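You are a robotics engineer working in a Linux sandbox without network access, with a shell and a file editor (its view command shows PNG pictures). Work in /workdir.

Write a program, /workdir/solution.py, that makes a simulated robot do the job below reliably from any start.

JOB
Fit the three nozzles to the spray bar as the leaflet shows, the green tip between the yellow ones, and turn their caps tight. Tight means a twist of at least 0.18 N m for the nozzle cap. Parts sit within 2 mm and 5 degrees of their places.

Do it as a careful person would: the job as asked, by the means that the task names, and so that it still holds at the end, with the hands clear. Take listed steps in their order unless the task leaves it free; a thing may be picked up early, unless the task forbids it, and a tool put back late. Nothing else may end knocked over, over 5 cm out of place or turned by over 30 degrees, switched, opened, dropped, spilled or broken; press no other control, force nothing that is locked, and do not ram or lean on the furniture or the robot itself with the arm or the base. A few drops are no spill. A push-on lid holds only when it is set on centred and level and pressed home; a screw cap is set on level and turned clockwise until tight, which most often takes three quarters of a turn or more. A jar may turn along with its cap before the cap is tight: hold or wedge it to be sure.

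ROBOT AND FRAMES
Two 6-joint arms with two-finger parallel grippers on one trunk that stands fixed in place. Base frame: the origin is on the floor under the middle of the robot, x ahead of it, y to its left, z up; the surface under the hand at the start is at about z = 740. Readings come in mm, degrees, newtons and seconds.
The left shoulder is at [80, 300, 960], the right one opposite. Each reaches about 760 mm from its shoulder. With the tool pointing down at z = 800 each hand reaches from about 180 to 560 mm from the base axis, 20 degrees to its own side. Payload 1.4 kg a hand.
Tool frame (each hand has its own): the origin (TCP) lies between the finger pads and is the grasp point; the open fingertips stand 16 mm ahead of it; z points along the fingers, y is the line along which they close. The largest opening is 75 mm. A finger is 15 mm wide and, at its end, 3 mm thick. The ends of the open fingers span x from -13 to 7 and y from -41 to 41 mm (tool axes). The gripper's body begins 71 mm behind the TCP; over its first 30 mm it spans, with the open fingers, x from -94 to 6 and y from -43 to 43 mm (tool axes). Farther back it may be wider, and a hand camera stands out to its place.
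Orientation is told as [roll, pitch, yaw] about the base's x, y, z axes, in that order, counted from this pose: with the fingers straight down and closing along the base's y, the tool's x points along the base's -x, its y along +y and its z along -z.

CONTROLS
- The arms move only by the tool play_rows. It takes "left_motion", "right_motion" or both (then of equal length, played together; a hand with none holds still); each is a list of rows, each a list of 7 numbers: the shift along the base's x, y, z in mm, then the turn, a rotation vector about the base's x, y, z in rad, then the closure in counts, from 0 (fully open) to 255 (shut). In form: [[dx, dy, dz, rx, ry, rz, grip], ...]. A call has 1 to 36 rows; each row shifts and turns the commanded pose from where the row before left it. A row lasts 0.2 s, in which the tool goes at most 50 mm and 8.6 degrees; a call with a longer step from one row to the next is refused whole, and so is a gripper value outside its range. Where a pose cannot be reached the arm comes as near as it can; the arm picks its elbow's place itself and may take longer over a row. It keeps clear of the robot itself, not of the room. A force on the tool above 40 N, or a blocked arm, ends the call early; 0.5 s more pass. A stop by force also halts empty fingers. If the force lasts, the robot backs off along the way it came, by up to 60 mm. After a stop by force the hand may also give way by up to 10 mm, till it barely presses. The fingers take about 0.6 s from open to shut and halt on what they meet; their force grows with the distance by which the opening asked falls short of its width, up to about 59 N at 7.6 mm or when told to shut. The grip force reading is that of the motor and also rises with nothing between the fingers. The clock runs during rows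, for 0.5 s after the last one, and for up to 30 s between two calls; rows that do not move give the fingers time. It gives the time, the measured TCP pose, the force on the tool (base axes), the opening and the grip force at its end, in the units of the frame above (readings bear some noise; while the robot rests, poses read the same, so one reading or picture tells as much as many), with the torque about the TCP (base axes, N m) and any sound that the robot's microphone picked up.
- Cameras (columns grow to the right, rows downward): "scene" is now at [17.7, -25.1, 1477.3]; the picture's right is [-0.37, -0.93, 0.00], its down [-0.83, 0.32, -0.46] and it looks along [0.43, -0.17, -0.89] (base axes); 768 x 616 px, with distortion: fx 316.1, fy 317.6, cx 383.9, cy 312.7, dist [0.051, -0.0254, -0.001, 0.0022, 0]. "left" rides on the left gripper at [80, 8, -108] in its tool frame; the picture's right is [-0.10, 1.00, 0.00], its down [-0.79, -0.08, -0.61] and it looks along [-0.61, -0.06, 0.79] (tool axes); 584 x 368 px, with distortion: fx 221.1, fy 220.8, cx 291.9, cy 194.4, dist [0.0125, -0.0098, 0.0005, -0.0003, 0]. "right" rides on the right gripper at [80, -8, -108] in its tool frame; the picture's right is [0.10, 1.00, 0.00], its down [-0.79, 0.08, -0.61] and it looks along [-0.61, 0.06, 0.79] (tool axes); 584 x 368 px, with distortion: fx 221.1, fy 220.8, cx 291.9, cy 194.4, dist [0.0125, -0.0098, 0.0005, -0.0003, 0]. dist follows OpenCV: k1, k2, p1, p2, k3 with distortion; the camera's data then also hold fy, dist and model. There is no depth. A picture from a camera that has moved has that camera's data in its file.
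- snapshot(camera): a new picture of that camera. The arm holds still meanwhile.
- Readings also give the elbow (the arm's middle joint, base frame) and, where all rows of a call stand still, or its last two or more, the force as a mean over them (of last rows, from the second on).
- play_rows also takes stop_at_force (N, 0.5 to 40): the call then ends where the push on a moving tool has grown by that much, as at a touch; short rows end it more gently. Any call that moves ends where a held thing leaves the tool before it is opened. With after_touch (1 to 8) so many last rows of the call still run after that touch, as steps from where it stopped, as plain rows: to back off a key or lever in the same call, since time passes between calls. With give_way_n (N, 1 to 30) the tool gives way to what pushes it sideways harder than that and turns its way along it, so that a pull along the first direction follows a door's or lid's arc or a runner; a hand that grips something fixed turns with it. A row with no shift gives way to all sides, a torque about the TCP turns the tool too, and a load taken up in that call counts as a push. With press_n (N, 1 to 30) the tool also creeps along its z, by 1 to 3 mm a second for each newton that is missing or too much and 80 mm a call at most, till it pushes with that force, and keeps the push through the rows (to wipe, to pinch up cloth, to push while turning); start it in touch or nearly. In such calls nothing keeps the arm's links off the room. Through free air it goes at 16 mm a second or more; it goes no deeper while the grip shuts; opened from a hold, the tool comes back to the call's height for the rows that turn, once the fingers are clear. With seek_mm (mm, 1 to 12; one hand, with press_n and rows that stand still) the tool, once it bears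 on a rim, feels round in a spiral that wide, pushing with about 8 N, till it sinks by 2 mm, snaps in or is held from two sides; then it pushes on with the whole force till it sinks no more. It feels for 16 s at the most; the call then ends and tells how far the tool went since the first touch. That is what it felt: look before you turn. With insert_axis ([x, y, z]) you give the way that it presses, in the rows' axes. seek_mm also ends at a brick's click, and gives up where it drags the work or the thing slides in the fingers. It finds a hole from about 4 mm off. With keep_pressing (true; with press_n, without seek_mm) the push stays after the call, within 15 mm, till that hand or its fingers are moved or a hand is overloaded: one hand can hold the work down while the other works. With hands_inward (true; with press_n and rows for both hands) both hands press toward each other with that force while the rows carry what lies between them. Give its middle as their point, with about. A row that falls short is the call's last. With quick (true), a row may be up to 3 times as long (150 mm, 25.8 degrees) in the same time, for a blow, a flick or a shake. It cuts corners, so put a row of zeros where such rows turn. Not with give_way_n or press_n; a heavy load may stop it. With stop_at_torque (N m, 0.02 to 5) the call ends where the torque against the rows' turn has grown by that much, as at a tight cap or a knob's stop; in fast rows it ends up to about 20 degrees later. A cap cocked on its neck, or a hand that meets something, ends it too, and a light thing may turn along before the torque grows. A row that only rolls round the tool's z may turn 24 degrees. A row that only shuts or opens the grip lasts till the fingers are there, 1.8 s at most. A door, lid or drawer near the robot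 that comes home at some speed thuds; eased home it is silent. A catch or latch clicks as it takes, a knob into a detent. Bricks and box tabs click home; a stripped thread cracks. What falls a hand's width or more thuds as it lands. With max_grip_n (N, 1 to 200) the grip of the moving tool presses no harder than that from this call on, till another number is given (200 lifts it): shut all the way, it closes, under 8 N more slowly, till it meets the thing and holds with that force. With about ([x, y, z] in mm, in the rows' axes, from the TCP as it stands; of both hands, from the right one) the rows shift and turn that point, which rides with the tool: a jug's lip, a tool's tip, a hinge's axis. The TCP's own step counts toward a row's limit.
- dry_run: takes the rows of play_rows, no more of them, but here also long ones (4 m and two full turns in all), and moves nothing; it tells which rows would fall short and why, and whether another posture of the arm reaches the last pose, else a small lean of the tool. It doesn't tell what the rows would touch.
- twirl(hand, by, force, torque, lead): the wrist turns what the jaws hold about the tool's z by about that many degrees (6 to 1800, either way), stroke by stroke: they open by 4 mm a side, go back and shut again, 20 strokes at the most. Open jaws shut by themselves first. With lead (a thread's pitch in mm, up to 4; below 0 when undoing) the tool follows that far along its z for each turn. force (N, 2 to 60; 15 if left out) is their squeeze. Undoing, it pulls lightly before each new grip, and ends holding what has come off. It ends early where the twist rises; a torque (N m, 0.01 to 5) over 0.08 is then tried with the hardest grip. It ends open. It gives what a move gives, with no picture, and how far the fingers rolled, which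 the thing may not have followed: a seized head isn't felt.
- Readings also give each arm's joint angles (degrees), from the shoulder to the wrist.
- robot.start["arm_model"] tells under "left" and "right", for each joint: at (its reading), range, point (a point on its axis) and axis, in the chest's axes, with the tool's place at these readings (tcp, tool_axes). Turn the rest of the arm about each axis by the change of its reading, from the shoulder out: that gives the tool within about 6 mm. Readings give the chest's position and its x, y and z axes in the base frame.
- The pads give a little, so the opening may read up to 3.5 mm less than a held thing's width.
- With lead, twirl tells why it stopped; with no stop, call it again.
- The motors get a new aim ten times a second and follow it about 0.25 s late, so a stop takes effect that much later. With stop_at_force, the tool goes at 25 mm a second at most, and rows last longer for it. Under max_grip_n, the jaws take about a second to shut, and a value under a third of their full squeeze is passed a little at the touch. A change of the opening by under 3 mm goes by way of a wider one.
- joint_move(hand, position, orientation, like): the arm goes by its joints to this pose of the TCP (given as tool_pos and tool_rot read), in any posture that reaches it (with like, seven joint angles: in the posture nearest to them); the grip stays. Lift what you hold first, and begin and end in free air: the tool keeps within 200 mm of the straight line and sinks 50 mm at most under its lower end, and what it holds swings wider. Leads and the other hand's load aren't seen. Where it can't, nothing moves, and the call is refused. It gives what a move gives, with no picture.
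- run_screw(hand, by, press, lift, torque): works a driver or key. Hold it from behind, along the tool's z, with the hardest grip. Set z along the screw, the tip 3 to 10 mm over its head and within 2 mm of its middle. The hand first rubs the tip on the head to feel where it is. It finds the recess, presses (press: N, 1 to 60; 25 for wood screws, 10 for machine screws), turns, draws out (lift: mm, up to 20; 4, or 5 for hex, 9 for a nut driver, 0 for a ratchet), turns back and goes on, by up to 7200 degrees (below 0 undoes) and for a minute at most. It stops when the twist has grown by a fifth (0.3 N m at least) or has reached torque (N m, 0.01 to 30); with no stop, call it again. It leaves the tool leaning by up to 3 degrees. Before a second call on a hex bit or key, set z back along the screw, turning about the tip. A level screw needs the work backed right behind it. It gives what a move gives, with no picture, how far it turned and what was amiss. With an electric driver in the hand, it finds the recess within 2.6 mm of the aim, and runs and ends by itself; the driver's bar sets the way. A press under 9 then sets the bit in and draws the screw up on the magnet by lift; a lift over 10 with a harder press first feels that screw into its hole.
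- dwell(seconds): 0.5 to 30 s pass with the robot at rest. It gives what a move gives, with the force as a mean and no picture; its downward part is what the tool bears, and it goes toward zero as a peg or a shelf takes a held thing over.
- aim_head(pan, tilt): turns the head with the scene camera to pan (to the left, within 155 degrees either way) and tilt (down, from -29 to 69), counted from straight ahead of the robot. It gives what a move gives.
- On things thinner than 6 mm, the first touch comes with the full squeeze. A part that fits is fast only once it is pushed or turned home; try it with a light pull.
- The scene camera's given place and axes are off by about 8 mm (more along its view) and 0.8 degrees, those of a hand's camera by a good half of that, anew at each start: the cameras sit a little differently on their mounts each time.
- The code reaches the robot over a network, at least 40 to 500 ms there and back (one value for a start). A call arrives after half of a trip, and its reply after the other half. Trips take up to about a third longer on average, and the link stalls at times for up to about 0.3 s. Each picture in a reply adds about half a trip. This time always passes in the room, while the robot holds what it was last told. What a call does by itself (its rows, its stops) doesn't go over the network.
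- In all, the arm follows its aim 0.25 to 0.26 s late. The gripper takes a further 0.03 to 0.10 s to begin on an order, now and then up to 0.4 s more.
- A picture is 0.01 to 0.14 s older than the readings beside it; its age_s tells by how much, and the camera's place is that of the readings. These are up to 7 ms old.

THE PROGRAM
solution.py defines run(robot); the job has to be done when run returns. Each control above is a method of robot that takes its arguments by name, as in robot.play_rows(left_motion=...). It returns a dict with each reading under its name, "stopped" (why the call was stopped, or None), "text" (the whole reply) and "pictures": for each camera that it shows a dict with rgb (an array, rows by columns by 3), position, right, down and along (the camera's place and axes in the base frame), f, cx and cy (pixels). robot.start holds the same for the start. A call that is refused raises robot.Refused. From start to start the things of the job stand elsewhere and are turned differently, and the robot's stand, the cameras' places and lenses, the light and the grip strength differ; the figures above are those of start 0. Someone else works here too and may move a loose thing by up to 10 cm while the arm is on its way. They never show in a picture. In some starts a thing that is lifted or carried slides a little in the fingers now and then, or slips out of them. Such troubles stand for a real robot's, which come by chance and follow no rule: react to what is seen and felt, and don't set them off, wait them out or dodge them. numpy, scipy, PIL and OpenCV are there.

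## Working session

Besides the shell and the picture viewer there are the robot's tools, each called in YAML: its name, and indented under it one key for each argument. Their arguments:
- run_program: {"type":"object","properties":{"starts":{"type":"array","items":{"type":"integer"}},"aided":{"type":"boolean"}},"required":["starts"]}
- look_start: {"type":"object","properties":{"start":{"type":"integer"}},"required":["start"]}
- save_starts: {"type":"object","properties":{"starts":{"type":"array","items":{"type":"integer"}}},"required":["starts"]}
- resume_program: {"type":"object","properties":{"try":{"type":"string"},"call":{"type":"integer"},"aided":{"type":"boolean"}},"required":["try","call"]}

Start 0 reads:
time_s: 0.0
left_tool_pos: [305.4, 297.3, 989.8]
left_tool_rot: [-0.4, -0.1, -0.7]
left_contact_force: [-0.4, -0.4, 0.0]
left_moment: [-0.02, -0.01, 0.0]
left_width: 75.0
left_grip_force: 0.1
left_joint angles: [0.4, 3.6, 0.0, 98.6, 77.7, 89.6, -0.3]
left_elbow: [96.8, 299.9, 1223.1]
right_tool_pos: [276.2, -383.8, 991.9]
right_tool_rot: [-0.5, -0.1, 0.7]
right_contact_force: [-1.3, 1.0, 0.0]
right_moment: [0.02, 0.02, 0.04]
right_width: 75.0
right_grip_force: 0.1
right_joint angles: [-17.5, 0.1, 0.0, 101.8, 77.9, 90.5, -18.2]
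right_elbow: [79.0, -306.1, 1224.2]
chest position: [0.2, -0.1, 959.9]
chest axes: [[1.0, 0.0, 0.0], [0.0, 1.0, 0.0], [0.0, 0.0, 1.0]]
head pan, tilt: [-21.5, 62.5]
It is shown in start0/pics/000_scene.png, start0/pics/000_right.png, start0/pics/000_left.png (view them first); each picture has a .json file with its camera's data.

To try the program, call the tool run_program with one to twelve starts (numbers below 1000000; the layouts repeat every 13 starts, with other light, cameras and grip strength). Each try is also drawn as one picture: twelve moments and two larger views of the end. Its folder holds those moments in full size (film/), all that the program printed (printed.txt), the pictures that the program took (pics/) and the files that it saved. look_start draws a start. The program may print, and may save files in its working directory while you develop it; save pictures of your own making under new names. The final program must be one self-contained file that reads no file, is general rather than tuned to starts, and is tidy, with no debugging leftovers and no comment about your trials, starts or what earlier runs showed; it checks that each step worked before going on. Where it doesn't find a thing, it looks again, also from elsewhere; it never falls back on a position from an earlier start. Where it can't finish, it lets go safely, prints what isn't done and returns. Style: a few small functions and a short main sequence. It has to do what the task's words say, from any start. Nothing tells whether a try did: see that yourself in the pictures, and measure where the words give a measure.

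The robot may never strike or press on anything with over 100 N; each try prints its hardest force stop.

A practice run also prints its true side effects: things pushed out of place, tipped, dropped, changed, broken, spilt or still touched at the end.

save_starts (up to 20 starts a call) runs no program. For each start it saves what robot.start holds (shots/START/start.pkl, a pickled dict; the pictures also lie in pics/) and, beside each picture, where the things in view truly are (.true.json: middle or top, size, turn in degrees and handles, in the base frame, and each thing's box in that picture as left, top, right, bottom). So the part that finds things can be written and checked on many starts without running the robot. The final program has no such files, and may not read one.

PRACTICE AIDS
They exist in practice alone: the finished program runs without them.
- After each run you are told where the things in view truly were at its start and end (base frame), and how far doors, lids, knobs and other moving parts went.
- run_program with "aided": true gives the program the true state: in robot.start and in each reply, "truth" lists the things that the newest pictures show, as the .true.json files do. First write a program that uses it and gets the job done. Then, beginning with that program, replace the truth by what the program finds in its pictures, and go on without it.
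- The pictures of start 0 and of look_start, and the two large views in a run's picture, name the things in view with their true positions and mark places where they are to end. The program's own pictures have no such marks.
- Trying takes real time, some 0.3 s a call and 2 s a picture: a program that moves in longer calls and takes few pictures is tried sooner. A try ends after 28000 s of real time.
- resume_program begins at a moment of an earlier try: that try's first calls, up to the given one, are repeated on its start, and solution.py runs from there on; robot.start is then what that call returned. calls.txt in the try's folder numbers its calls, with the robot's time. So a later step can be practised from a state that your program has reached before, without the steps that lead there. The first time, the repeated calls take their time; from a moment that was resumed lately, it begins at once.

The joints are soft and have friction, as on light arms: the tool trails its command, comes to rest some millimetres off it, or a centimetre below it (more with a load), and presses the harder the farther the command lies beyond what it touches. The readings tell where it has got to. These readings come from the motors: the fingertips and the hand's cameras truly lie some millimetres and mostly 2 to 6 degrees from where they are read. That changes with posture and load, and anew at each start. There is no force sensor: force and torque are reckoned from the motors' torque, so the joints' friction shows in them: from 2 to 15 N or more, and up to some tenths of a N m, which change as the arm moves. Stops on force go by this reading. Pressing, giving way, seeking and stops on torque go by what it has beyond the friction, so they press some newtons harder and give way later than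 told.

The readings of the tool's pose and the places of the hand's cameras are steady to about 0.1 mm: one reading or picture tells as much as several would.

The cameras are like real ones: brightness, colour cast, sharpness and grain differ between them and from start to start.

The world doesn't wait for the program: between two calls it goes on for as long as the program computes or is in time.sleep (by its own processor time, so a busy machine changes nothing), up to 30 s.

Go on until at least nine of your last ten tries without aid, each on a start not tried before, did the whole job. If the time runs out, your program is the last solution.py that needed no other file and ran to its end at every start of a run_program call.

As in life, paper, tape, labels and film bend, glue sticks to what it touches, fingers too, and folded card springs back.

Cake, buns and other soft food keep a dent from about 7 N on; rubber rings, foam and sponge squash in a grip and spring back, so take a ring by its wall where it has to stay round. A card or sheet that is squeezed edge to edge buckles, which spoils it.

```bash
cd /workdir; ls -laR . | head -50; cat start0/pics/*.json; nproc; free -g; python3 -c "import cv2, scipy, numpy; print(cv2.__version__, scipy.__version__, numpy.__version__)"
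```

```text
.:
total 16
drwxr-xr-x  4 agent agent 4096 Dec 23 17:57 .
drwxr-xr-x 22 root  root  4096 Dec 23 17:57 ..
drwxr-xr-x  2 agent agent 4096 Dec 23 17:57 pics
drwxr-xr-x  3 agent agent 4096 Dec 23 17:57 start0

./pics:
total 8
drwxr-xr-x 2 agent agent 4096 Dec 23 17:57 .
drwxr-xr-x 4 agent agent 4096 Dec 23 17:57 ..

./start0:
total 12
drwxr-xr-x 3 agent agent 4096 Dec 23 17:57 .
drwxr-xr-x 4 agent agent 4096 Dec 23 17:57 ..
drwxr-xr-x 2 agent agent 4096 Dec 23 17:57 pics

./start0/pics:
total 1252
drwxr-xr-x 2 agent agent   4096 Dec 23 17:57 .
drwxr-xr-x 3 agent agent   4096 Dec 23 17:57 ..
-rw-r--r-- 1 agent agent    275 Jan  1  1970 000_left.json
-rw-r--r-- 1 agent agent 279663 Jan  1  1970 000_left.png
-rw-r--r-- 1 agent agent    277 Jan  1  1970 000_right.json
-rw-r--r-- 1 agent agent 317967 Jan  1  1970 000_right.png
-rw-r--r-- 1 agent agent    272 Jan  1  1970 000_scene.json
-rw-r--r-- 1 agent agent 657927 Jan  1  1970 000_scene.png
{"position": [224.5, 306.0, 1098.0], "right": [0.1093, 0.994, -0.0073], "down": [0.7836, -0.0816, 0.616], "along": [0.6117, -0.0731, -0.7878], "f": 221.1, "cx": 291.9, "cy": 194.4, "fy": 220.8, "dist": [0.0125, -0.0098, 0.0005, -0.0003, 0], "model": "radial", "age_s": 0.024}{"position": [196.4, -391.7, 1100.1], "right": [-0.1109, 0.9938, -0.0099], "down": [0.7843, 0.0936, 0.6133], "along": [0.6104, 0.0603, -0.7898], "f": 221.1, "cx": 291.9, "cy": 194.4, "fy": 220.8, "dist": [0.0125, -0.0098, 0.0005, -0.0003, 0], "model": "radial", "age_s": 0.051}{"position": [17.7, -25.1, 1477.3], "right": [-0.366, -0.9306, 0.0], "down": [-0.8258, 0.3248, -0.4611], "along": [0.4291, -0.1688, -0.8874], "f": 316.1, "cx": 383.9, "cy": 312.7, "fy": 317.6, "dist": [0.051, -0.0254, -0.001, 0.0022, 0], "model": "radial", "age_s": 0.047}2
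               total        used        free      shared  buff/cache   available
Mem:               3           0           3           0           0           3
Swap:              0           0           0
4.12.0 1.16.1 2.3.5
```

View /workdir/start0/pics/000_scene.png

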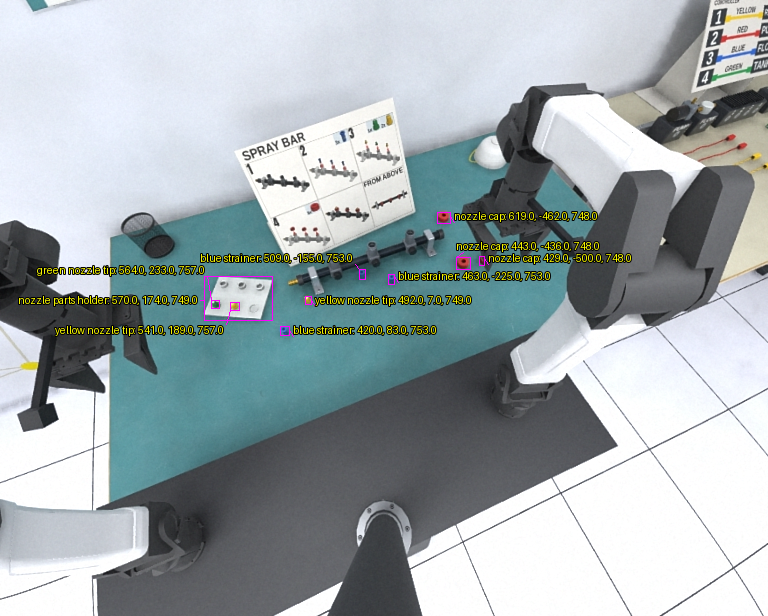

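View /workdir/start0/pics/000_right.png

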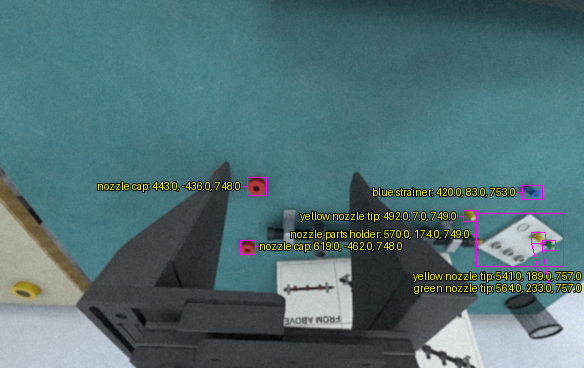

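View /workdir/start0/pics/000_left.png

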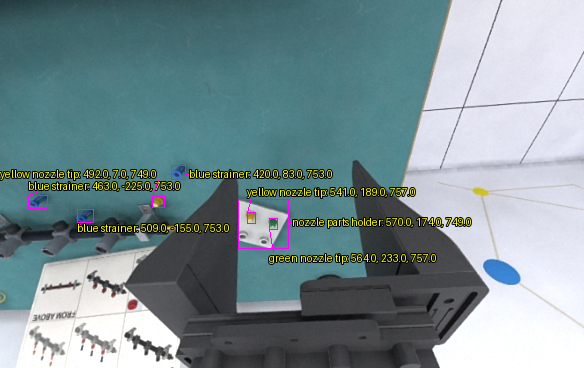

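save_starts:
  starts: [0,1,2,3,4,5,6,7,8,9,10,11,12]

```text
shots/0: start.pkl, pics/000_scene.true.json, pics/000_right.true.json, pics/000_left.true.json
shots/1: start.pkl, pics/000_scene.true.json, pics/000_right.true.json, pics/000_left.true.json
shots/2: start.pkl, pics/000_scene.true.json, pics/000_right.true.json, pics/000_left.true.json
shots/3: start.pkl, pics/000_scene.true.json, pics/000_right.true.json, pics/000_left.true.json
shots/4: start.pkl, pics/000_scene.true.json, pics/000_right.true.json, pics/000_left.true.json
shots/5: start.pkl, pics/000_scene.true.json, pics/000_right.true.json, pics/000_left.true.json
shots/6: start.pkl, pics/000_scene.true.json, pics/000_right.true.json, pics/000_left.true.json
shots/7: start.pkl, pics/000_scene.true.json, pics/000_right.true.json, pics/000_left.true.json
shots/8: start.pkl, pics/000_scene.true.json, pics/000_right.true.json, pics/000_left.true.json
shots/9: start.pkl, pics/000_scene.true.json, pics/000_right.true.json, pics/000_left.true.json
shots/10: start.pkl, pics/000_scene.true.json, pics/000_right.true.json, pics/000_left.true.json
shots/11: start.pkl, pics/000_scene.true.json, pics/000_right.true.json, pics/000_left.true.json
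shots/12: start.pkl, pics/000_scene.true.json, pics/000_right.true.json, pics/000_left.true.json
```

```bash
cd /workdir; ls -R shots | head -30; cat shots/0/pics/*scene*.true.json
```

```text
shots:
0
1
10
11
12
2
3
4
5
6
7
8
9

shots/0:
pics
start.pkl

shots/0/pics:
000_left.json
000_left.png
000_left.true.json
000_right.json
000_right.png
000_right.true.json
000_scene.json
000_scene.png
000_scene.true.json

{"time_s": 0.0, "things": [{"name": "blue strainer", "centre": [463.0, -225.0, 753.0], "size": [17.0, 17.0, 27.0], "yaw": 108.0, "tilt": 0, "foot_top_z": [740.0, 767.0], "box": [388, 274, 394, 284]}, {"name": "yellow nozzle tip", "centre": [541.0, 189.0, 757.0], "size": [17.0, 17.0, 19.0], "yaw": -117.0, "tilt": 0, "foot_top_z": [748.0, 767.0], "box": [230, 302, 239, 310]}, {"name": "blue strainer", "centre": [420.0, 83.0, 753.0], "size": [17.0, 17.0, 27.0], "yaw": -30.0, "tilt": 0, "foot_top_z": [740.0, 767.0], "box": [280, 326, 289, 335]}, {"name": "green nozzle tip", "centre": [564.0, 233.0, 757.0], "size": [17.0, 17.0, 19.0], "yaw": -117.0, "tilt": 0, "foot_top_z": [748.0, 767.0], "box": [211, 300, 219, 308]}, {"name": "blue strainer", "centre": [509.0, -155.0, 753.0], "size": [17.0, 17.0, 27.0], "yaw": 126.0, "tilt": 0, "foot_top_z": [740.0, 767.0], "box": [359, 269, 365, 279]}, {"name": "yellow nozzle tip", "centre": [492.0, 7.0, 749.0], "size": [17.0, 17.0, 19.0], "yaw": 126.0, "tilt": 0, "foot_top_z": [740.0, 759.0], "box": [305, 296, 311, 304]}, {"name": "nozzle cap", "centre": [429.0, -500.0, 748.0], "size": [34.0, 34.0, 15.0], "yaw": 152.0, "tilt": 0, "foot_top_z": [740.0, 755.0], "box": [479, 256, 484, 265]}, {"name": "nozzle cap", "centre": [443.0, -436.0, 748.0], "size": [34.0, 34.0, 15.0], "yaw": -113.0, "tilt": 0, "foot_top_z": [740.0, 755.0], "box":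 [456, 257, 470, 269]}, {"name": "nozzle cap", "centre": [619.0, -462.0, 748.0], "size": [34.0, 34.0, 15.0], "yaw": -97.0, "tilt": 0, "foot_top_z": [740.0, 755.0], "box": [437, 212, 450, 223]}, {"name": "nozzle parts holder", "centre": [570.0, 174.0, 749.0], "size": [150.0, 120.0, 18.0], "yaw": -117.0, "tilt": 0, "foot_top_z": [740.0, 758.0], "box": [204, 276, 272, 320]}]}
```

```bash
cd /workdir; python3 -c "
import pickle,json,numpy as np
s=pickle.load(open('shots/0/start.pkl','rb'))
for k,v in s.items():
    if k=='pictures':
        for c,p in v.items(): print(c,{a:(b.shape if hasattr(b,'shape') else b) for a,b in p.items()})
    else: print(k,v)
for i in range(13):
    s=pickle.load(open(f'shots/{i}/start.pkl','rb'))
    print('----',i,s['left_tool_pos'],s['right_tool_pos'],s['head pan, tilt'] if 'head pan, tilt' in s else '', s['pictures']['scene']['f'], s['pictures']['left']['f'])
    seen={}
    for c in ['scene','left','right']:
        for t in json.load(open(f'shots/{i}/pics/000_{c}.true.json'))['things']:
            seen[(t['name'],tuple(t['centre']))]=t
    for k in sorted(seen): t=seen[k];print('  ',t['name'],t['centre'],t['size'],t['yaw'],t['tilt'],t['foot_top_z'], {a:b for a,b in t.items() if a not in ('name','centre','size','yaw','tilt','foot_top_z','box')})
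"
python3 -c "
from PIL import Image
im=Image.open('/workdir/shots/0/pics/000_scene.png').crop((190,80,510,350)).resize((1600,1350),Image.LANCZOS);im.save('/workdir/z.png')"
```

```text
stopped None
text time_s: 0.0
left_tool_pos: [305.4, 297.3, 989.8]
left_tool_rot: [-0.4, -0.1, -0.7]
left_contact_force: [-0.4, -0.4, 0.0]
left_moment: [-0.02, -0.01, 0.0]
left_width: 75.0
left_grip_force: 0.1
left_joint angles: [0.4, 3.6, 0.0, 98.6, 77.7, 89.6, -0.3]
left_elbow: [96.8, 299.9, 1223.1]
right_tool_pos: [276.2, -383.8, 991.9]
right_tool_rot: [-0.5, -0.1, 0.7]
right_contact_force: [-1.3, 1.0, 0.0]
right_moment: [0.02, 0.02, 0.04]
right_width: 75.0
right_grip_force: 0.1
right_joint angles: [-17.5, 0.1, 0.0, 101.8, 77.9, 90.5, -18.2]
right_elbow: [79.0, -306.1, 1224.2]
chest position: [0.2, -0.1, 959.9]
chest axes: [[1.0, 0.0, 0.0], [0.0, 1.0, 0.0], [0.0, 0.0, 1.0]]
head pan, tilt: [-21.5, 62.5]
time_s 0.0
left_tool_pos [305.4, 297.3, 989.8]
left_tool_rot [-0.4, -0.1, -0.7]
left_contact_force [-0.4, -0.4, 0.0]
left_moment [-0.02, -0.01, 0.0]
left_width 75.0
left_grip_force 0.1
left_joint angles [0.4, 3.6, 0.0, 98.6, 77.7, 89.6, -0.3]
left_elbow [96.8, 299.9, 1223.1]
right_tool_pos [276.2, -383.8, 991.9]
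right_tool_rot [-0.5, -0.1, 0.7]
right_contact_force [-1.3, 1.0, 0.0]
right_moment [0.02, 0.02, 0.04]
right_width 75.0
right_grip_force 0.1
right_joint angles [-17.5, 0.1, 0.0, 101.8, 77.9, 90.5, -18.2]
right_elbow [79.0, -306.1, 1224.2]
chest position [0.2, -0.1, 959.9]
chest axes [[1.0, 0.0, 0.0], [0.0, 1.0, 0.0], [0.0, 0.0, 1.0]]
head pan, tilt [-21.5, 62.5]
scene {'position': (3,), 'right': (3,), 'down': (3,), 'along': (3,), 'f': 316.1, 'cx': 383.9, 'cy': 312.7, 'fy': 317.6, 'dist': (5,), 'model': 'radial', 'age_s': 0.047, 'rgb': (616, 768, 3)}
right {'position': (3,), 'right': (3,), 'down': (3,), 'along': (3,), 'f': 221.1, 'cx': 291.9, 'cy': 194.4, 'fy': 220.8, 'dist': (5,), 'model': 'radial', 'age_s': 0.051, 'rgb': (368, 584, 3)}
left {'position': (3,), 'right': (3,), 'down': (3,), 'along': (3,), 'f': 221.1, 'cx': 291.9, 'cy': 194.4, 'fy': 220.8, 'dist': (5,), 'model': 'radial', 'age_s': 0.024, 'rgb': (368, 584, 3)}
arm_model {'left': {'at': [0.39, 3.6, 0.0, 98.63, 77.65, 89.6, -0.33], 'range': [[-148.0, 173.0], [-88.0, 118.0], [0.0, 0.0], [2.0, 175.0], [-88.0, 88.0], [2.0, 178.0], [-118.0, 118.0]], 'point': [[60.0, 300.0, -40.9], [80.0, 299.8, 0.0], [80.0, 299.8, 0.0], [96.6, 299.7, 263.5], [348.7, 298.0, 270.2], [388.4, 297.7, 196.3], [348.9, 297.8, 160.9]], 'axis': [[0.0, 0.0, -1.0], [0.0069, 1.0, 0.0], [0.0, 0.0, 0.0], [0.0069, 1.0, 0.0], [0.0069, 1.0, 0.0], [1.0, -0.0069, 0.0022], [-0.0021, 0.007, 1.0]], 'slides': [False, False, False, False, False, False, False], 'tcp': [305.2, 297.4, 29.8], 'tool_axes': [[-0.9999, 0.0126, -0.0022], [0.0126, 0.9999, -0.007], [0.0021, -0.007, -1.0]]}, 'right': {'at': [-17.48, 0.06, 0.0, 101.8, 77.92, 90.45, -18.19], 'range': [[-148.0, 173.0], [-88.0, 118.0], [0.0, 0.0], [2.0, 175.0], [-88.0, 88.0], [2.0, 178.0], [-118.0, 118.0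]], 'point': [[60.0, -300.0, -40.9], [79.1, -306.0, 0.0], [79.1, -306.0, 0.0], [79.3, -306.1, 264.0], [319.8, -381.8, 272.4], [357.7, -393.7, 198.5], [320.1, -382.2, 163.1]], 'axis': [[0.0, 0.0, 1.0], [0.3003, 0.9538, 0.0], [0.0, 0.0, 0.0], [0.3003, 0.9538, 0.0], [0.3003, 0.9538, 0.0], [-0.9538, 0.3003, -0.0037], [0.0012, -0.0087, -1.0]], 'slides': [False, False, False, False, False, False, False], 'tcp': [276.3, -383.9, 32.0], 'tool_axes': [[-0.9999, -0.0125, -0.0011], [-0.0124, 0.9999, -0.0087], [0.0012, -0.0087, -1.0]]}}
---- 0 [305.4, 297.3, 989.8] [276.2, -383.8, 991.9] [-21.5, 62.5] 316.1 221.1
   blue strainer [420.0, 83.0, 753.0] [17.0, 17.0, 27.0] -30.0 0 [740.0, 767.0] {}
   blue strainer [463.0, -225.0, 753.0] [17.0, 17.0, 27.0] 108.0 0 [740.0, 767.0] {}
   blue strainer [509.0, -155.0, 753.0] [17.0, 17.0, 27.0] 126.0 0 [740.0, 767.0] {}
   green nozzle tip [564.0, 233.0, 757.0] [17.0, 17.0, 19.0] -117.0 0 [748.0, 767.0] {}
   nozzle cap [429.0, -500.0, 748.0] [34.0, 34.0, 15.0] 152.0 0 [740.0, 755.0] {}
   nozzle cap [443.0, -436.0, 748.0] [34.0, 34.0, 15.0] -113.0 0 [740.0, 755.0] {}
   nozzle cap [619.0, -462.0, 748.0] [34.0, 34.0, 15.0] -97.0 0 [740.0, 755.0] {}
   nozzle parts holder [570.0, 174.0, 749.0] [150.0, 120.0, 18.0] -117.0 0 [740.0, 758.0] {}
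   yellow nozzle tip [492.0, 7.0, 749.0] [17.0, 17.0, 19.0] 126.0 0 [740.0, 759.0] {}
   yellow nozzle tip [541.0, 189.0, 757.0] [17.0, 17.0, 19.0] -117.0 0 [748.0, 767.0] {}
---- 1 [276.8, 440.4, 991.5] [286.9, -169.6, 992.5] [7.9, 48.6] 331.1 221.1
   blue strainer [359.0, -10.0, 753.0] [17.0, 17.0, 27.0] -107.0 0 [740.0, 767.0] {}
   blue strainer [380.0, 144.0, 753.0] [17.0, 17.0, 27.0] 99.0 0 [740.0, 767.0] {}
   blue strainer [689.0, 301.0, 753.0] [17.0, 17.0, 27.0] 129.0 0 [740.0, 767.0] {}
   green nozzle tip [458.0, 305.0, 757.0] [17.0, 17.0, 19.0] -92.0 0 [748.0, 767.0] {}
   nozzle cap [371.0, -334.0, 748.0] [34.0, 34.0, 15.0] -83.0 0 [740.0, 755.0] {}
   nozzle cap [458.0, -293.0, 748.0] [34.0, 34.0, 15.0] 6.0 0 [740.0, 755.0] {}
   nozzle cap [511.0, -586.0, 748.0] [34.0, 34.0, 15.0] 126.0 0 [740.0, 755.0] {}
   nozzle parts holder [488.0, 254.0, 749.0] [150.0, 120.0, 18.0] -92.0 0 [740.0, 758.0] {}
   yellow nozzle tip [461.0, 157.0, 747.0] [17.0, 17.0, 19.0] -179.0 102 [734.0, 761.0] {}
   yellow nozzle tip [492.0, 136.0, 749.0] [17.0, 17.0, 19.0] -103.0 0 [740.0, 759.0] {}
---- 2 [255.2, 475.2, 991.9] [304.4, -128.7, 993.1] [-6.1, 60.7] 391.0 221.1
   blue strainer [444.0, 138.0, 753.0] [17.0, 17.0, 27.0] 169.0 0 [740.0, 767.0] {}
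   blue strainer [480.0, 185.0, 753.0] [17.0, 17.0, 27.0] -137.0 0 [740.0, 767.0] {}
   blue strainer [663.0, 396.0, 747.0] [17.0, 17.0, 27.0] 124.0 84 [734.0, 761.0] {}
   green nozzle tip [397.0, 308.0, 749.0] [17.0, 17.0, 19.0] 110.0 0 [740.0, 759.0] {}
   nozzle cap [384.0, -278.0, 748.0] [34.0, 34.0, 15.0] -95.0 0 [740.0, 755.0] {}
   nozzle cap [442.0, -409.0, 748.0] [34.0, 34.0, 15.0] -5.0 0 [740.0, 755.0] {}
   nozzle cap [470.0, -251.0, 748.0] [34.0, 34.0, 15.0] -108.0 0 [740.0, 755.0] {}
   spray bar leaflet [716.0, -133.0, 873.0] [420.0, 193.0, 265.0] -97.0 0 [740.0, 1005.0] {}
   yellow nozzle tip [581.0, 293.0, 757.0] [17.0, 17.0, 19.0] -62.0 0 [748.0, 767.0] {}
   yellow nozzle tip [604.0, 249.0, 757.0] [17.0, 17.0, 19.0] -62.0 0 [748.0, 767.0] {}
---- 3 [305.9, 385.4, 990.4] [309.4, -245.0, 992.6] [-18.6, 64.6] 322.6 221.1
   blue strainer [474.0, -132.0, 753.0] [17.0, 17.0, 27.0] -155.0 0 [740.0, 767.0] {}
   blue strainer [491.0, -55.0, 753.0] [17.0, 17.0, 27.0] 43.0 0 [740.0, 767.0] {}
   blue strainer [686.0, 26.0, 753.0] [17.0, 17.0, 27.0] -42.0 0 [740.0, 767.0] {}
   green nozzle tip [379.0, 170.0, 749.0] [17.0, 17.0, 19.0] -147.0 0 [740.0, 759.0] {}
   nozzle cap [397.0, -440.0, 748.0] [34.0, 34.0, 15.0] -97.0 0 [740.0, 755.0] {}
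   nozzle cap [458.0, -362.0, 748.0] [34.0, 34.0, 15.0] 81.0 0 [740.0, 755.0] {}
   nozzle cap [609.0, -596.0, 748.0] [34.0, 34.0, 15.0] -124.0 0 [740.0, 755.0] {}
   nozzle parts holder [594.0, 204.0, 749.0] [150.0, 120.0, 18.0] -93.0 0 [740.0, 758.0] {}
   spray bar leaflet [710.0, -286.0, 873.0] [420.0, 193.0, 265.0] -82.0 0 [740.0, 1005.0] {}
   yellow nozzle tip [493.0, -15.0, 749.0] [17.0, 17.0, 19.0] -91.0 0 [740.0, 759.0] {}
   yellow nozzle tip [562.0, 206.0, 757.0] [17.0, 17.0, 19.0] -93.0 0 [748.0, 767.0] {}
---- 4 [290.1, 417.6, 989.8] [316.9, -234.3, 992.5] [-7.3, 61.5] 373.8 221.1
   blue strainer [512.0, 285.0, 753.0] [17.0, 17.0, 27.0] -42.0 0 [740.0, 767.0] {}
   blue strainer [580.0, -37.0, 753.0] [17.0, 17.0, 27.0] -22.0 0 [740.0, 767.0] {}
   blue strainer [627.0, 8.0, 753.0] [17.0, 17.0, 27.0] 45.0 0 [740.0, 767.0] {}
   green nozzle tip [414.0, 331.0, 749.0] [17.0, 17.0, 19.0] -85.0 0 [740.0, 759.0] {}
   nozzle cap [369.0, -491.0, 748.0] [34.0, 34.0, 15.0] 12.0 0 [740.0, 755.0] {}
   nozzle cap [429.0, -427.0, 748.0] [34.0, 34.0, 15.0] 22.0 0 [740.0, 755.0] {}
   nozzle cap [532.0, -402.0, 748.0] [34.0, 34.0, 15.0] -95.0 0 [740.0, 755.0] {}
   nozzle parts holder [372.0, 124.0, 749.0] [150.0, 120.0, 18.0] -74.0 0 [740.0, 758.0] {}
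   yellow nozzle tip [353.0, 98.0, 757.0] [17.0, 17.0, 19.0] -155.0 0 [748.0, 767.0] {}
   yellow nozzle tip [360.0, 45.0, 757.0] [17.0, 17.0, 19.0] -10.0 0 [748.0, 767.0] {}
---- 5 [310.6, 125.6, 992.3] [285.0, -172.9, 992.9] [3.6, 57.9] 347.4 221.1
   blue strainer [400.0, 111.0, 753.0] [17.0, 17.0, 27.0] 164.0 0 [740.0, 767.0] {}
   blue strainer [506.0, 47.0, 753.0] [17.0, 17.0, 27.0] -171.0 0 [740.0, 767.0] {}
   blue strainer [507.0, 160.0, 759.0] [17.0, 17.0, 27.0] -177.0 0 [746.0, 773.0] {}
   green nozzle tip [363.0, 444.0, 749.0] [17.0, 17.0, 19.0] 89.0 0 [740.0, 759.0] {}
   nozzle cap [377.0, -248.0, 748.0] [34.0, 34.0, 15.0] -15.0 0 [740.0, 755.0] {}
   nozzle cap [385.0, -381.0, 748.0] [34.0, 34.0, 15.0] 27.0 0 [740.0, 755.0] {}
   nozzle cap [452.0, -195.0, 748.0] [34.0, 34.0, 15.0] 18.0 0 [740.0, 755.0] {}
   nozzle parts holder [394.0, 248.0, 749.0] [150.0, 120.0, 18.0] -87.0 0 [740.0, 758.0] {}
   yellow nozzle tip [349.0, 186.0, 759.0] [17.0, 17.0, 19.0] 60.0 14 [747.0, 771.0] {}
   yellow nozzle tip [362.0, 246.0, 757.0] [17.0, 17.0, 19.0] -87.0 0 [748.0, 767.0] {}
---- 6 [265.6, 66.8, 993.1] [287.0, -169.6, 992.7] [2.4, 59.2] 399.3 221.1
   blue strainer [453.0, -155.0, 753.0] [17.0, 17.0, 27.0] -83.0 0 [740.0, 767.0] {}
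   blue strainer [454.0, 277.0, 753.0] [17.0, 17.0, 27.0] 95.0 0 [740.0, 767.0] {}
   blue strainer [502.0, -27.0, 753.0] [17.0, 17.0, 27.0] -96.0 0 [740.0, 767.0] {}
   green nozzle tip [382.0, 313.0, 749.0] [17.0, 17.0, 19.0] 74.0 0 [740.0, 759.0] {}
   nozzle cap [369.0, -235.0, 748.0] [34.0, 34.0, 15.0] -18.0 0 [740.0, 755.0] {}
   nozzle cap [623.0, -256.0, 748.0] [34.0, 34.0, 15.0] -31.0 0 [740.0, 755.0] {}
   nozzle cap [631.0, -482.0, 748.0] [34.0, 34.0, 15.0] 8.0 0 [740.0, 755.0] {}
   nozzle parts holder [568.0, 247.0, 749.0] [150.0, 120.0, 18.0] -99.0 0 [740.0, 758.0] {}
   yellow nozzle tip [331.0, 74.0, 749.0] [17.0, 17.0, 19.0] -35.0 0 [740.0, 759.0] {}
   yellow nozzle tip [536.0, 252.0, 757.0] [17.0, 17.0, 19.0] -99.0 0 [748.0, 767.0] {}
---- 7 [290.8, 415.4, 991.9] [286.4, -170.2, 1030.1] [5.2, 59.0] 328.5 221.1
   blue strainer [311.0, 232.0, 753.0] [17.0, 17.0, 27.0] 171.0 0 [740.0, 767.0] {}
   blue strainer [383.0, 17.0, 753.0] [17.0, 17.0, 27.0] 43.0 0 [740.0, 767.0] {}
   blue strainer [480.0, -111.0, 753.0] [17.0, 17.0, 27.0] -86.0 0 [740.0, 767.0] {}
   green nozzle tip [340.0, 363.0, 749.0] [17.0, 17.0, 19.0] -122.0 0 [740.0, 759.0] {}
   nozzle cap [436.0, -378.0, 748.0] [34.0, 34.0, 15.0] -116.0 0 [740.0, 755.0] {}
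   nozzle cap [471.0, -285.0, 748.0] [34.0, 34.0, 15.0] -101.0 0 [740.0, 755.0] {}
   nozzle cap [558.0, -468.0, 748.0] [34.0, 34.0, 15.0] -99.0 0 [740.0, 755.0] {}
   nozzle parts holder [566.0, 331.0, 749.0] [150.0, 120.0, 18.0] -108.0 0 [740.0, 758.0] {}
   yellow nozzle tip [520.0, 294.0, 757.0] [17.0, 17.0, 19.0] -108.0 0 [748.0, 767.0] {}
   yellow nozzle tip [535.0, 341.0, 757.0] [17.0, 17.0, 19.0] -108.0 0 [748.0, 767.0] {}
---- 8 [306.0, 382.8, 991.0] [192.2, -522.2, 991.4] [-0.2, 68.8] 321.9 221.1
   blue strainer [380.0, 6.0, 753.0] [17.0, 17.0, 27.0] 0.0 0 [740.0, 767.0] {}
   blue strainer [472.0, -112.0, 753.0] [17.0, 17.0, 27.0] -83.0 0 [740.0, 767.0] {}
   blue strainer [511.0, -74.0, 753.0] [17.0, 17.0, 27.0] 28.0 0 [740.0, 767.0] {}
   green nozzle tip [474.0, 322.0, 749.0] [17.0, 17.0, 19.0] -33.0 0 [740.0, 759.0] {}
   nozzle cap [481.0, -543.0, 748.0] [34.0, 34.0, 15.0] 155.0 0 [740.0, 755.0] {}
   nozzle cap [497.0, -350.0, 748.0] [34.0, 34.0, 15.0] -114.0 0 [740.0, 755.0] {}
   nozzle cap [550.0, -428.0, 748.0] [34.0, 34.0, 15.0] -108.0 0 [740.0, 755.0] {}
   nozzle parts holder [495.0, 185.0, 749.0] [150.0, 120.0, 18.0] -90.0 0 [740.0, 758.0] {}
   yellow nozzle tip [343.0, -2.0, 749.0] [17.0, 17.0, 19.0] -65.0 0 [740.0, 759.0] {}
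   yellow nozzle tip [463.0, 185.0, 757.0] [17.0, 17.0, 19.0] -90.0 0 [748.0, 767.0] {}
---- 9 [302.3, 139.2, 1020.3] [291.4, -160.9, 992.3] [1.2, 58.1] 322.5 221.1
   blue strainer [433.0, 225.0, 753.0] [17.0, 17.0, 27.0] -175.0 0 [740.0, 767.0] {}
   blue strainer [471.0, 191.0, 753.0] [17.0, 17.0, 27.0] -128.0 0 [740.0, 767.0] {}
   blue strainer [492.0, 74.0, 753.0] [17.0, 17.0, 27.0] -143.0 0 [740.0, 767.0] {}
   green nozzle tip [450.0, 455.0, 749.0] [17.0, 17.0, 19.0] -125.0 0 [740.0, 759.0] {}
   nozzle cap [362.0, -269.0, 748.0] [34.0, 34.0, 15.0] -112.0 0 [740.0, 755.0] {}
   nozzle cap [496.0, -239.0, 748.0] [34.0, 34.0, 15.0] 177.0 0 [740.0, 755.0] {}
   nozzle cap [560.0, -416.0, 748.0] [34.0, 34.0, 15.0] 70.0 0 [740.0, 755.0] {}
   nozzle parts holder [555.0, 323.0, 749.0] [150.0, 120.0, 18.0] -118.0 0 [740.0, 758.0] {}
   yellow nozzle tip [504.0, 293.0, 757.0] [17.0, 17.0, 19.0] -118.0 0 [748.0, 767.0] {}
   yellow nozzle tip [527.0, 338.0, 757.0] [17.0, 17.0, 19.0] -118.0 0 [748.0, 767.0] {}
---- 10 [265.6, 463.8, 990.5] [264.7, -465.0, 991.0] [-1.4, 59.7] 386.9 221.1
   blue strainer [437.0, 244.0, 753.0] [17.0, 17.0, 27.0] 50.0 0 [740.0, 767.0] {}
   blue strainer [468.0, 72.0, 753.0] [17.0, 17.0, 27.0] 12.0 0 [740.0, 767.0] {}
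   blue strainer [501.0, 130.0, 753.0] [17.0, 17.0, 27.0] 17.0 0 [740.0, 767.0] {}
   green nozzle tip [519.0, 463.0, 747.0] [17.0, 17.0, 19.0] -36.0 102 [736.0, 759.0] {}
   nozzle cap [417.0, -171.0, 748.0] [34.0, 34.0, 15.0] 51.0 0 [740.0, 755.0] {}
   nozzle cap [465.0, -353.0, 748.0] [34.0, 34.0, 15.0] 67.0 0 [740.0, 755.0] {}
   nozzle cap [637.0, -306.0, 748.0] [34.0, 34.0, 15.0] 26.0 0 [740.0, 755.0] {}
   nozzle parts holder [525.0, 357.0, 749.0] [150.0, 120.0, 18.0] -92.0 0 [740.0, 758.0] {}
   yellow nozzle tip [375.0, 170.0, 749.0] [17.0, 17.0, 19.0] 60.0 0 [740.0, 759.0] {}
   yellow nozzle tip [493.0, 358.0, 757.0] [17.0, 17.0, 19.0] -92.0 0 [748.0, 767.0] {}
---- 11 [294.8, 155.4, 992.9] [261.0, -82.5, 992.4] [8.6, 55.5] 379.1 221.1
   blue strainer [436.0, 89.0, 753.0] [17.0, 17.0, 27.0] 71.0 0 [740.0, 767.0] {}
   blue strainer [501.0, 44.0, 753.0] [17.0, 17.0, 27.0] -38.0 0 [740.0, 767.0] {}
   blue strainer [607.0, 161.0, 753.0] [17.0, 17.0, 27.0] 46.0 0 [740.0, 767.0] {}
   green nozzle tip [544.0, 529.0, 747.0] [17.0, 17.0, 19.0] -6.0 102 [734.0, 761.0] {}
   nozzle cap [481.0, -109.0, 748.0] [34.0, 34.0, 15.0] -104.0 0 [740.0, 755.0] {}
   nozzle cap [497.0, -248.0, 748.0] [34.0, 34.0, 15.0] -119.0 0 [740.0, 755.0] {}
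   nozzle parts holder [565.0, 416.0, 749.0] [150.0, 120.0, 18.0] -105.0 0 [740.0, 758.0] {}
   yellow nozzle tip [505.0, 358.0, 757.0] [17.0, 17.0, 19.0] -81.0 0 [748.0, 767.0] {}
   yellow nozzle tip [534.0, 424.0, 757.0] [17.0, 17.0, 19.0] -105.0 0 [748.0, 767.0] {}
---- 12 [265.8, 67.1, 992.9] [333.1, -255.6, 1029.2] [-3.7, 56.5] 343.8 221.1
   blue strainer [433.0, -159.0, 753.0] [17.0, 17.0, 27.0] 124.0 0 [740.0, 767.0] {}
   blue strainer [486.0, -12.0, 753.0] [17.0, 17.0, 27.0] -108.0 0 [740.0, 767.0] {}
   blue strainer [628.0, 187.0, 753.0] [17.0, 17.0, 27.0] 12.0 0 [740.0, 767.0] {}
   green nozzle tip [382.0, 296.0, 757.0] [17.0, 17.0, 19.0] -62.0 0 [748.0, 767.0] {}
   nozzle cap [341.0, -353.0, 748.0] [34.0, 34.0, 15.0] 68.0 0 [740.0, 755.0] {}
   nozzle cap [472.0, -384.0, 748.0] [34.0, 34.0, 15.0] -106.0 0 [740.0, 755.0] {}
   nozzle cap [673.0, -377.0, 748.0] [34.0, 34.0, 15.0] -79.0 0 [740.0, 755.0] {}
   nozzle parts holder [433.0, 267.0, 749.0] [150.0, 120.0, 18.0] -62.0 0 [740.0, 758.0] {}
   yellow nozzle tip [405.0, 252.0, 757.0] [17.0, 17.0, 19.0] -62.0 0 [748.0, 767.0] {}
   yellow nozzle tip [468.0, 37.0, 749.0] [17.0, 17.0, 19.0] -102.0 0 [740.0, 759.0] {}
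```

View /workdir/z.png

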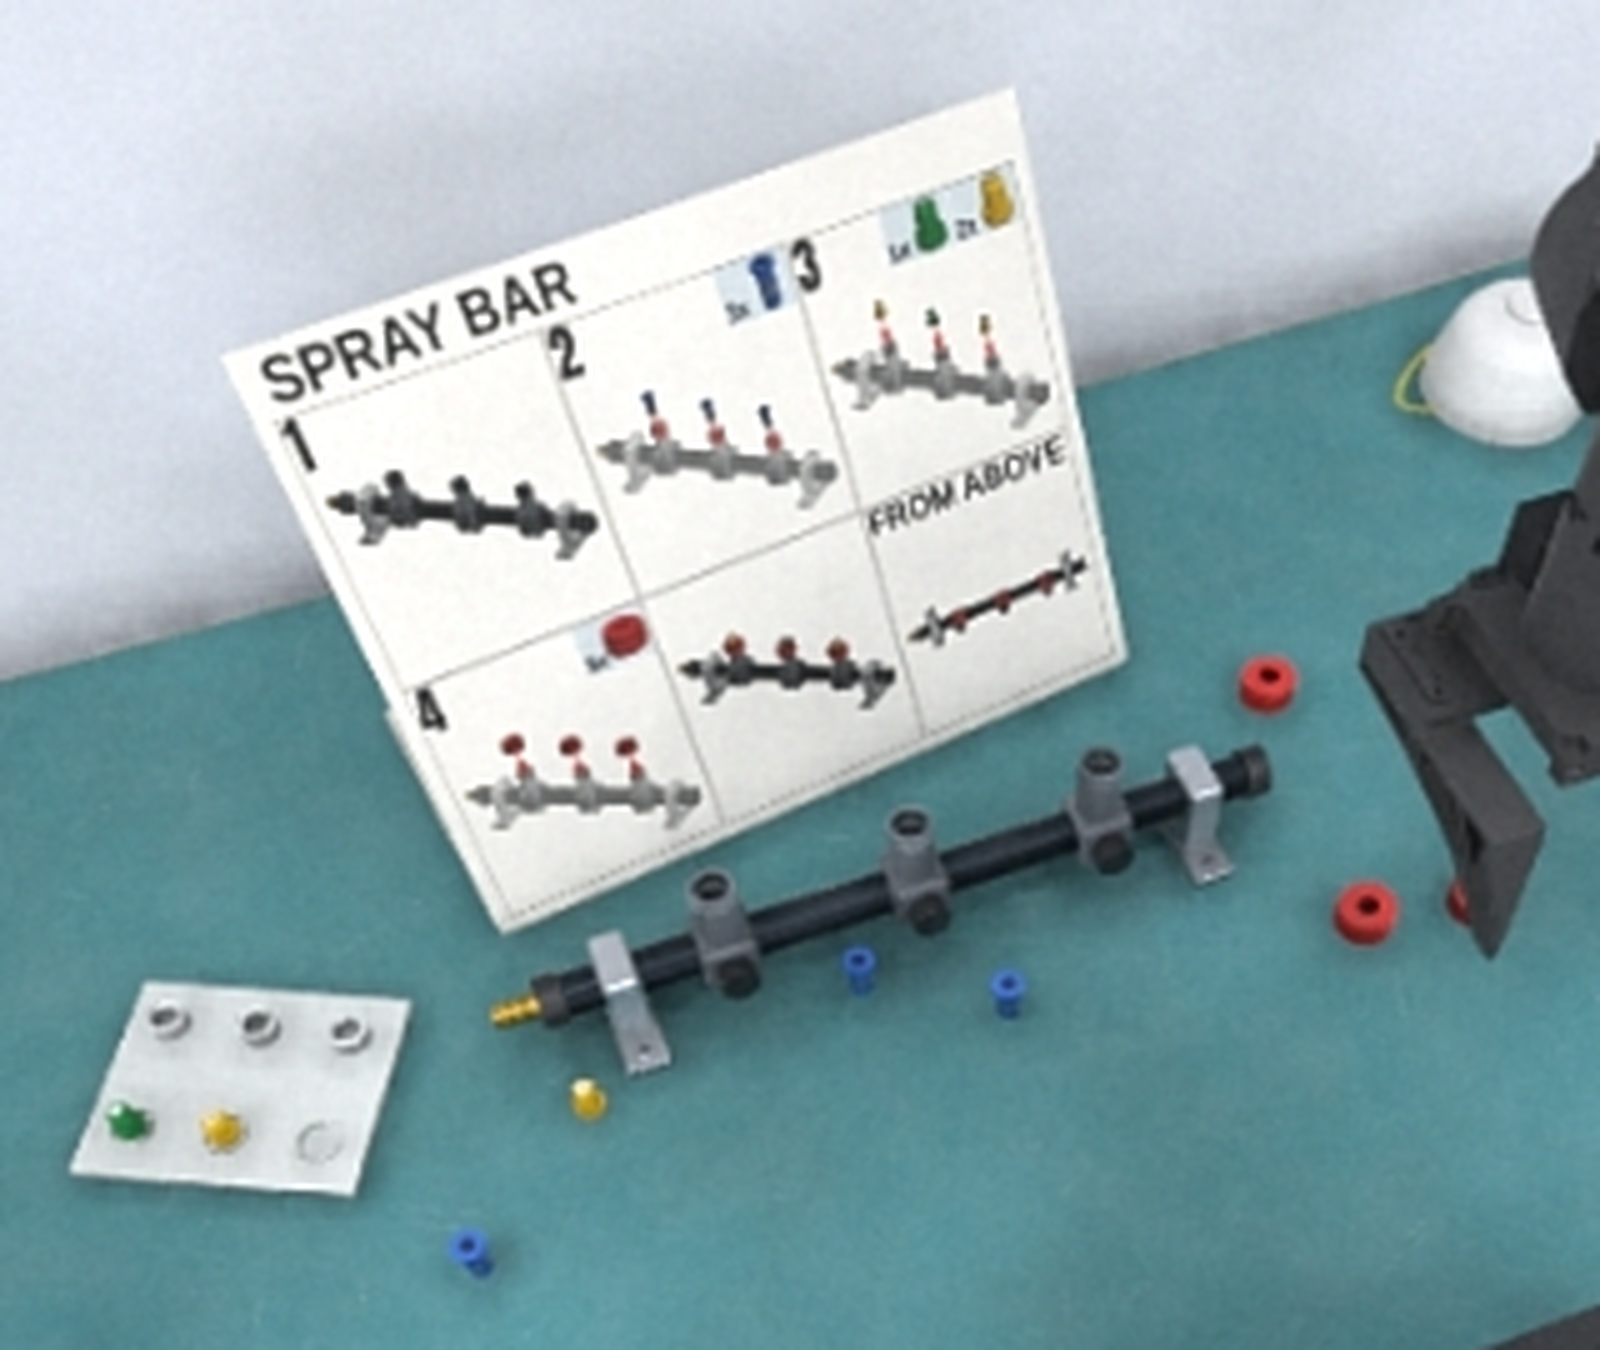

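```bash
cd /workdir; python3 -c "
from PIL import Image
for k,ids in enumerate([[1,2,3,4],[5,6,7,8],[9,10,11,12]]):
    W=Image.new('RGB',(1536,1232))
    for j,i in enumerate(ids):
        W.paste(Image.open(f'shots/{i}/pics/000_scene.png'),((j%2)*768,(j//2)*616))
    W.save(f'm{k}.png')
"
```

```text
(no output)
```

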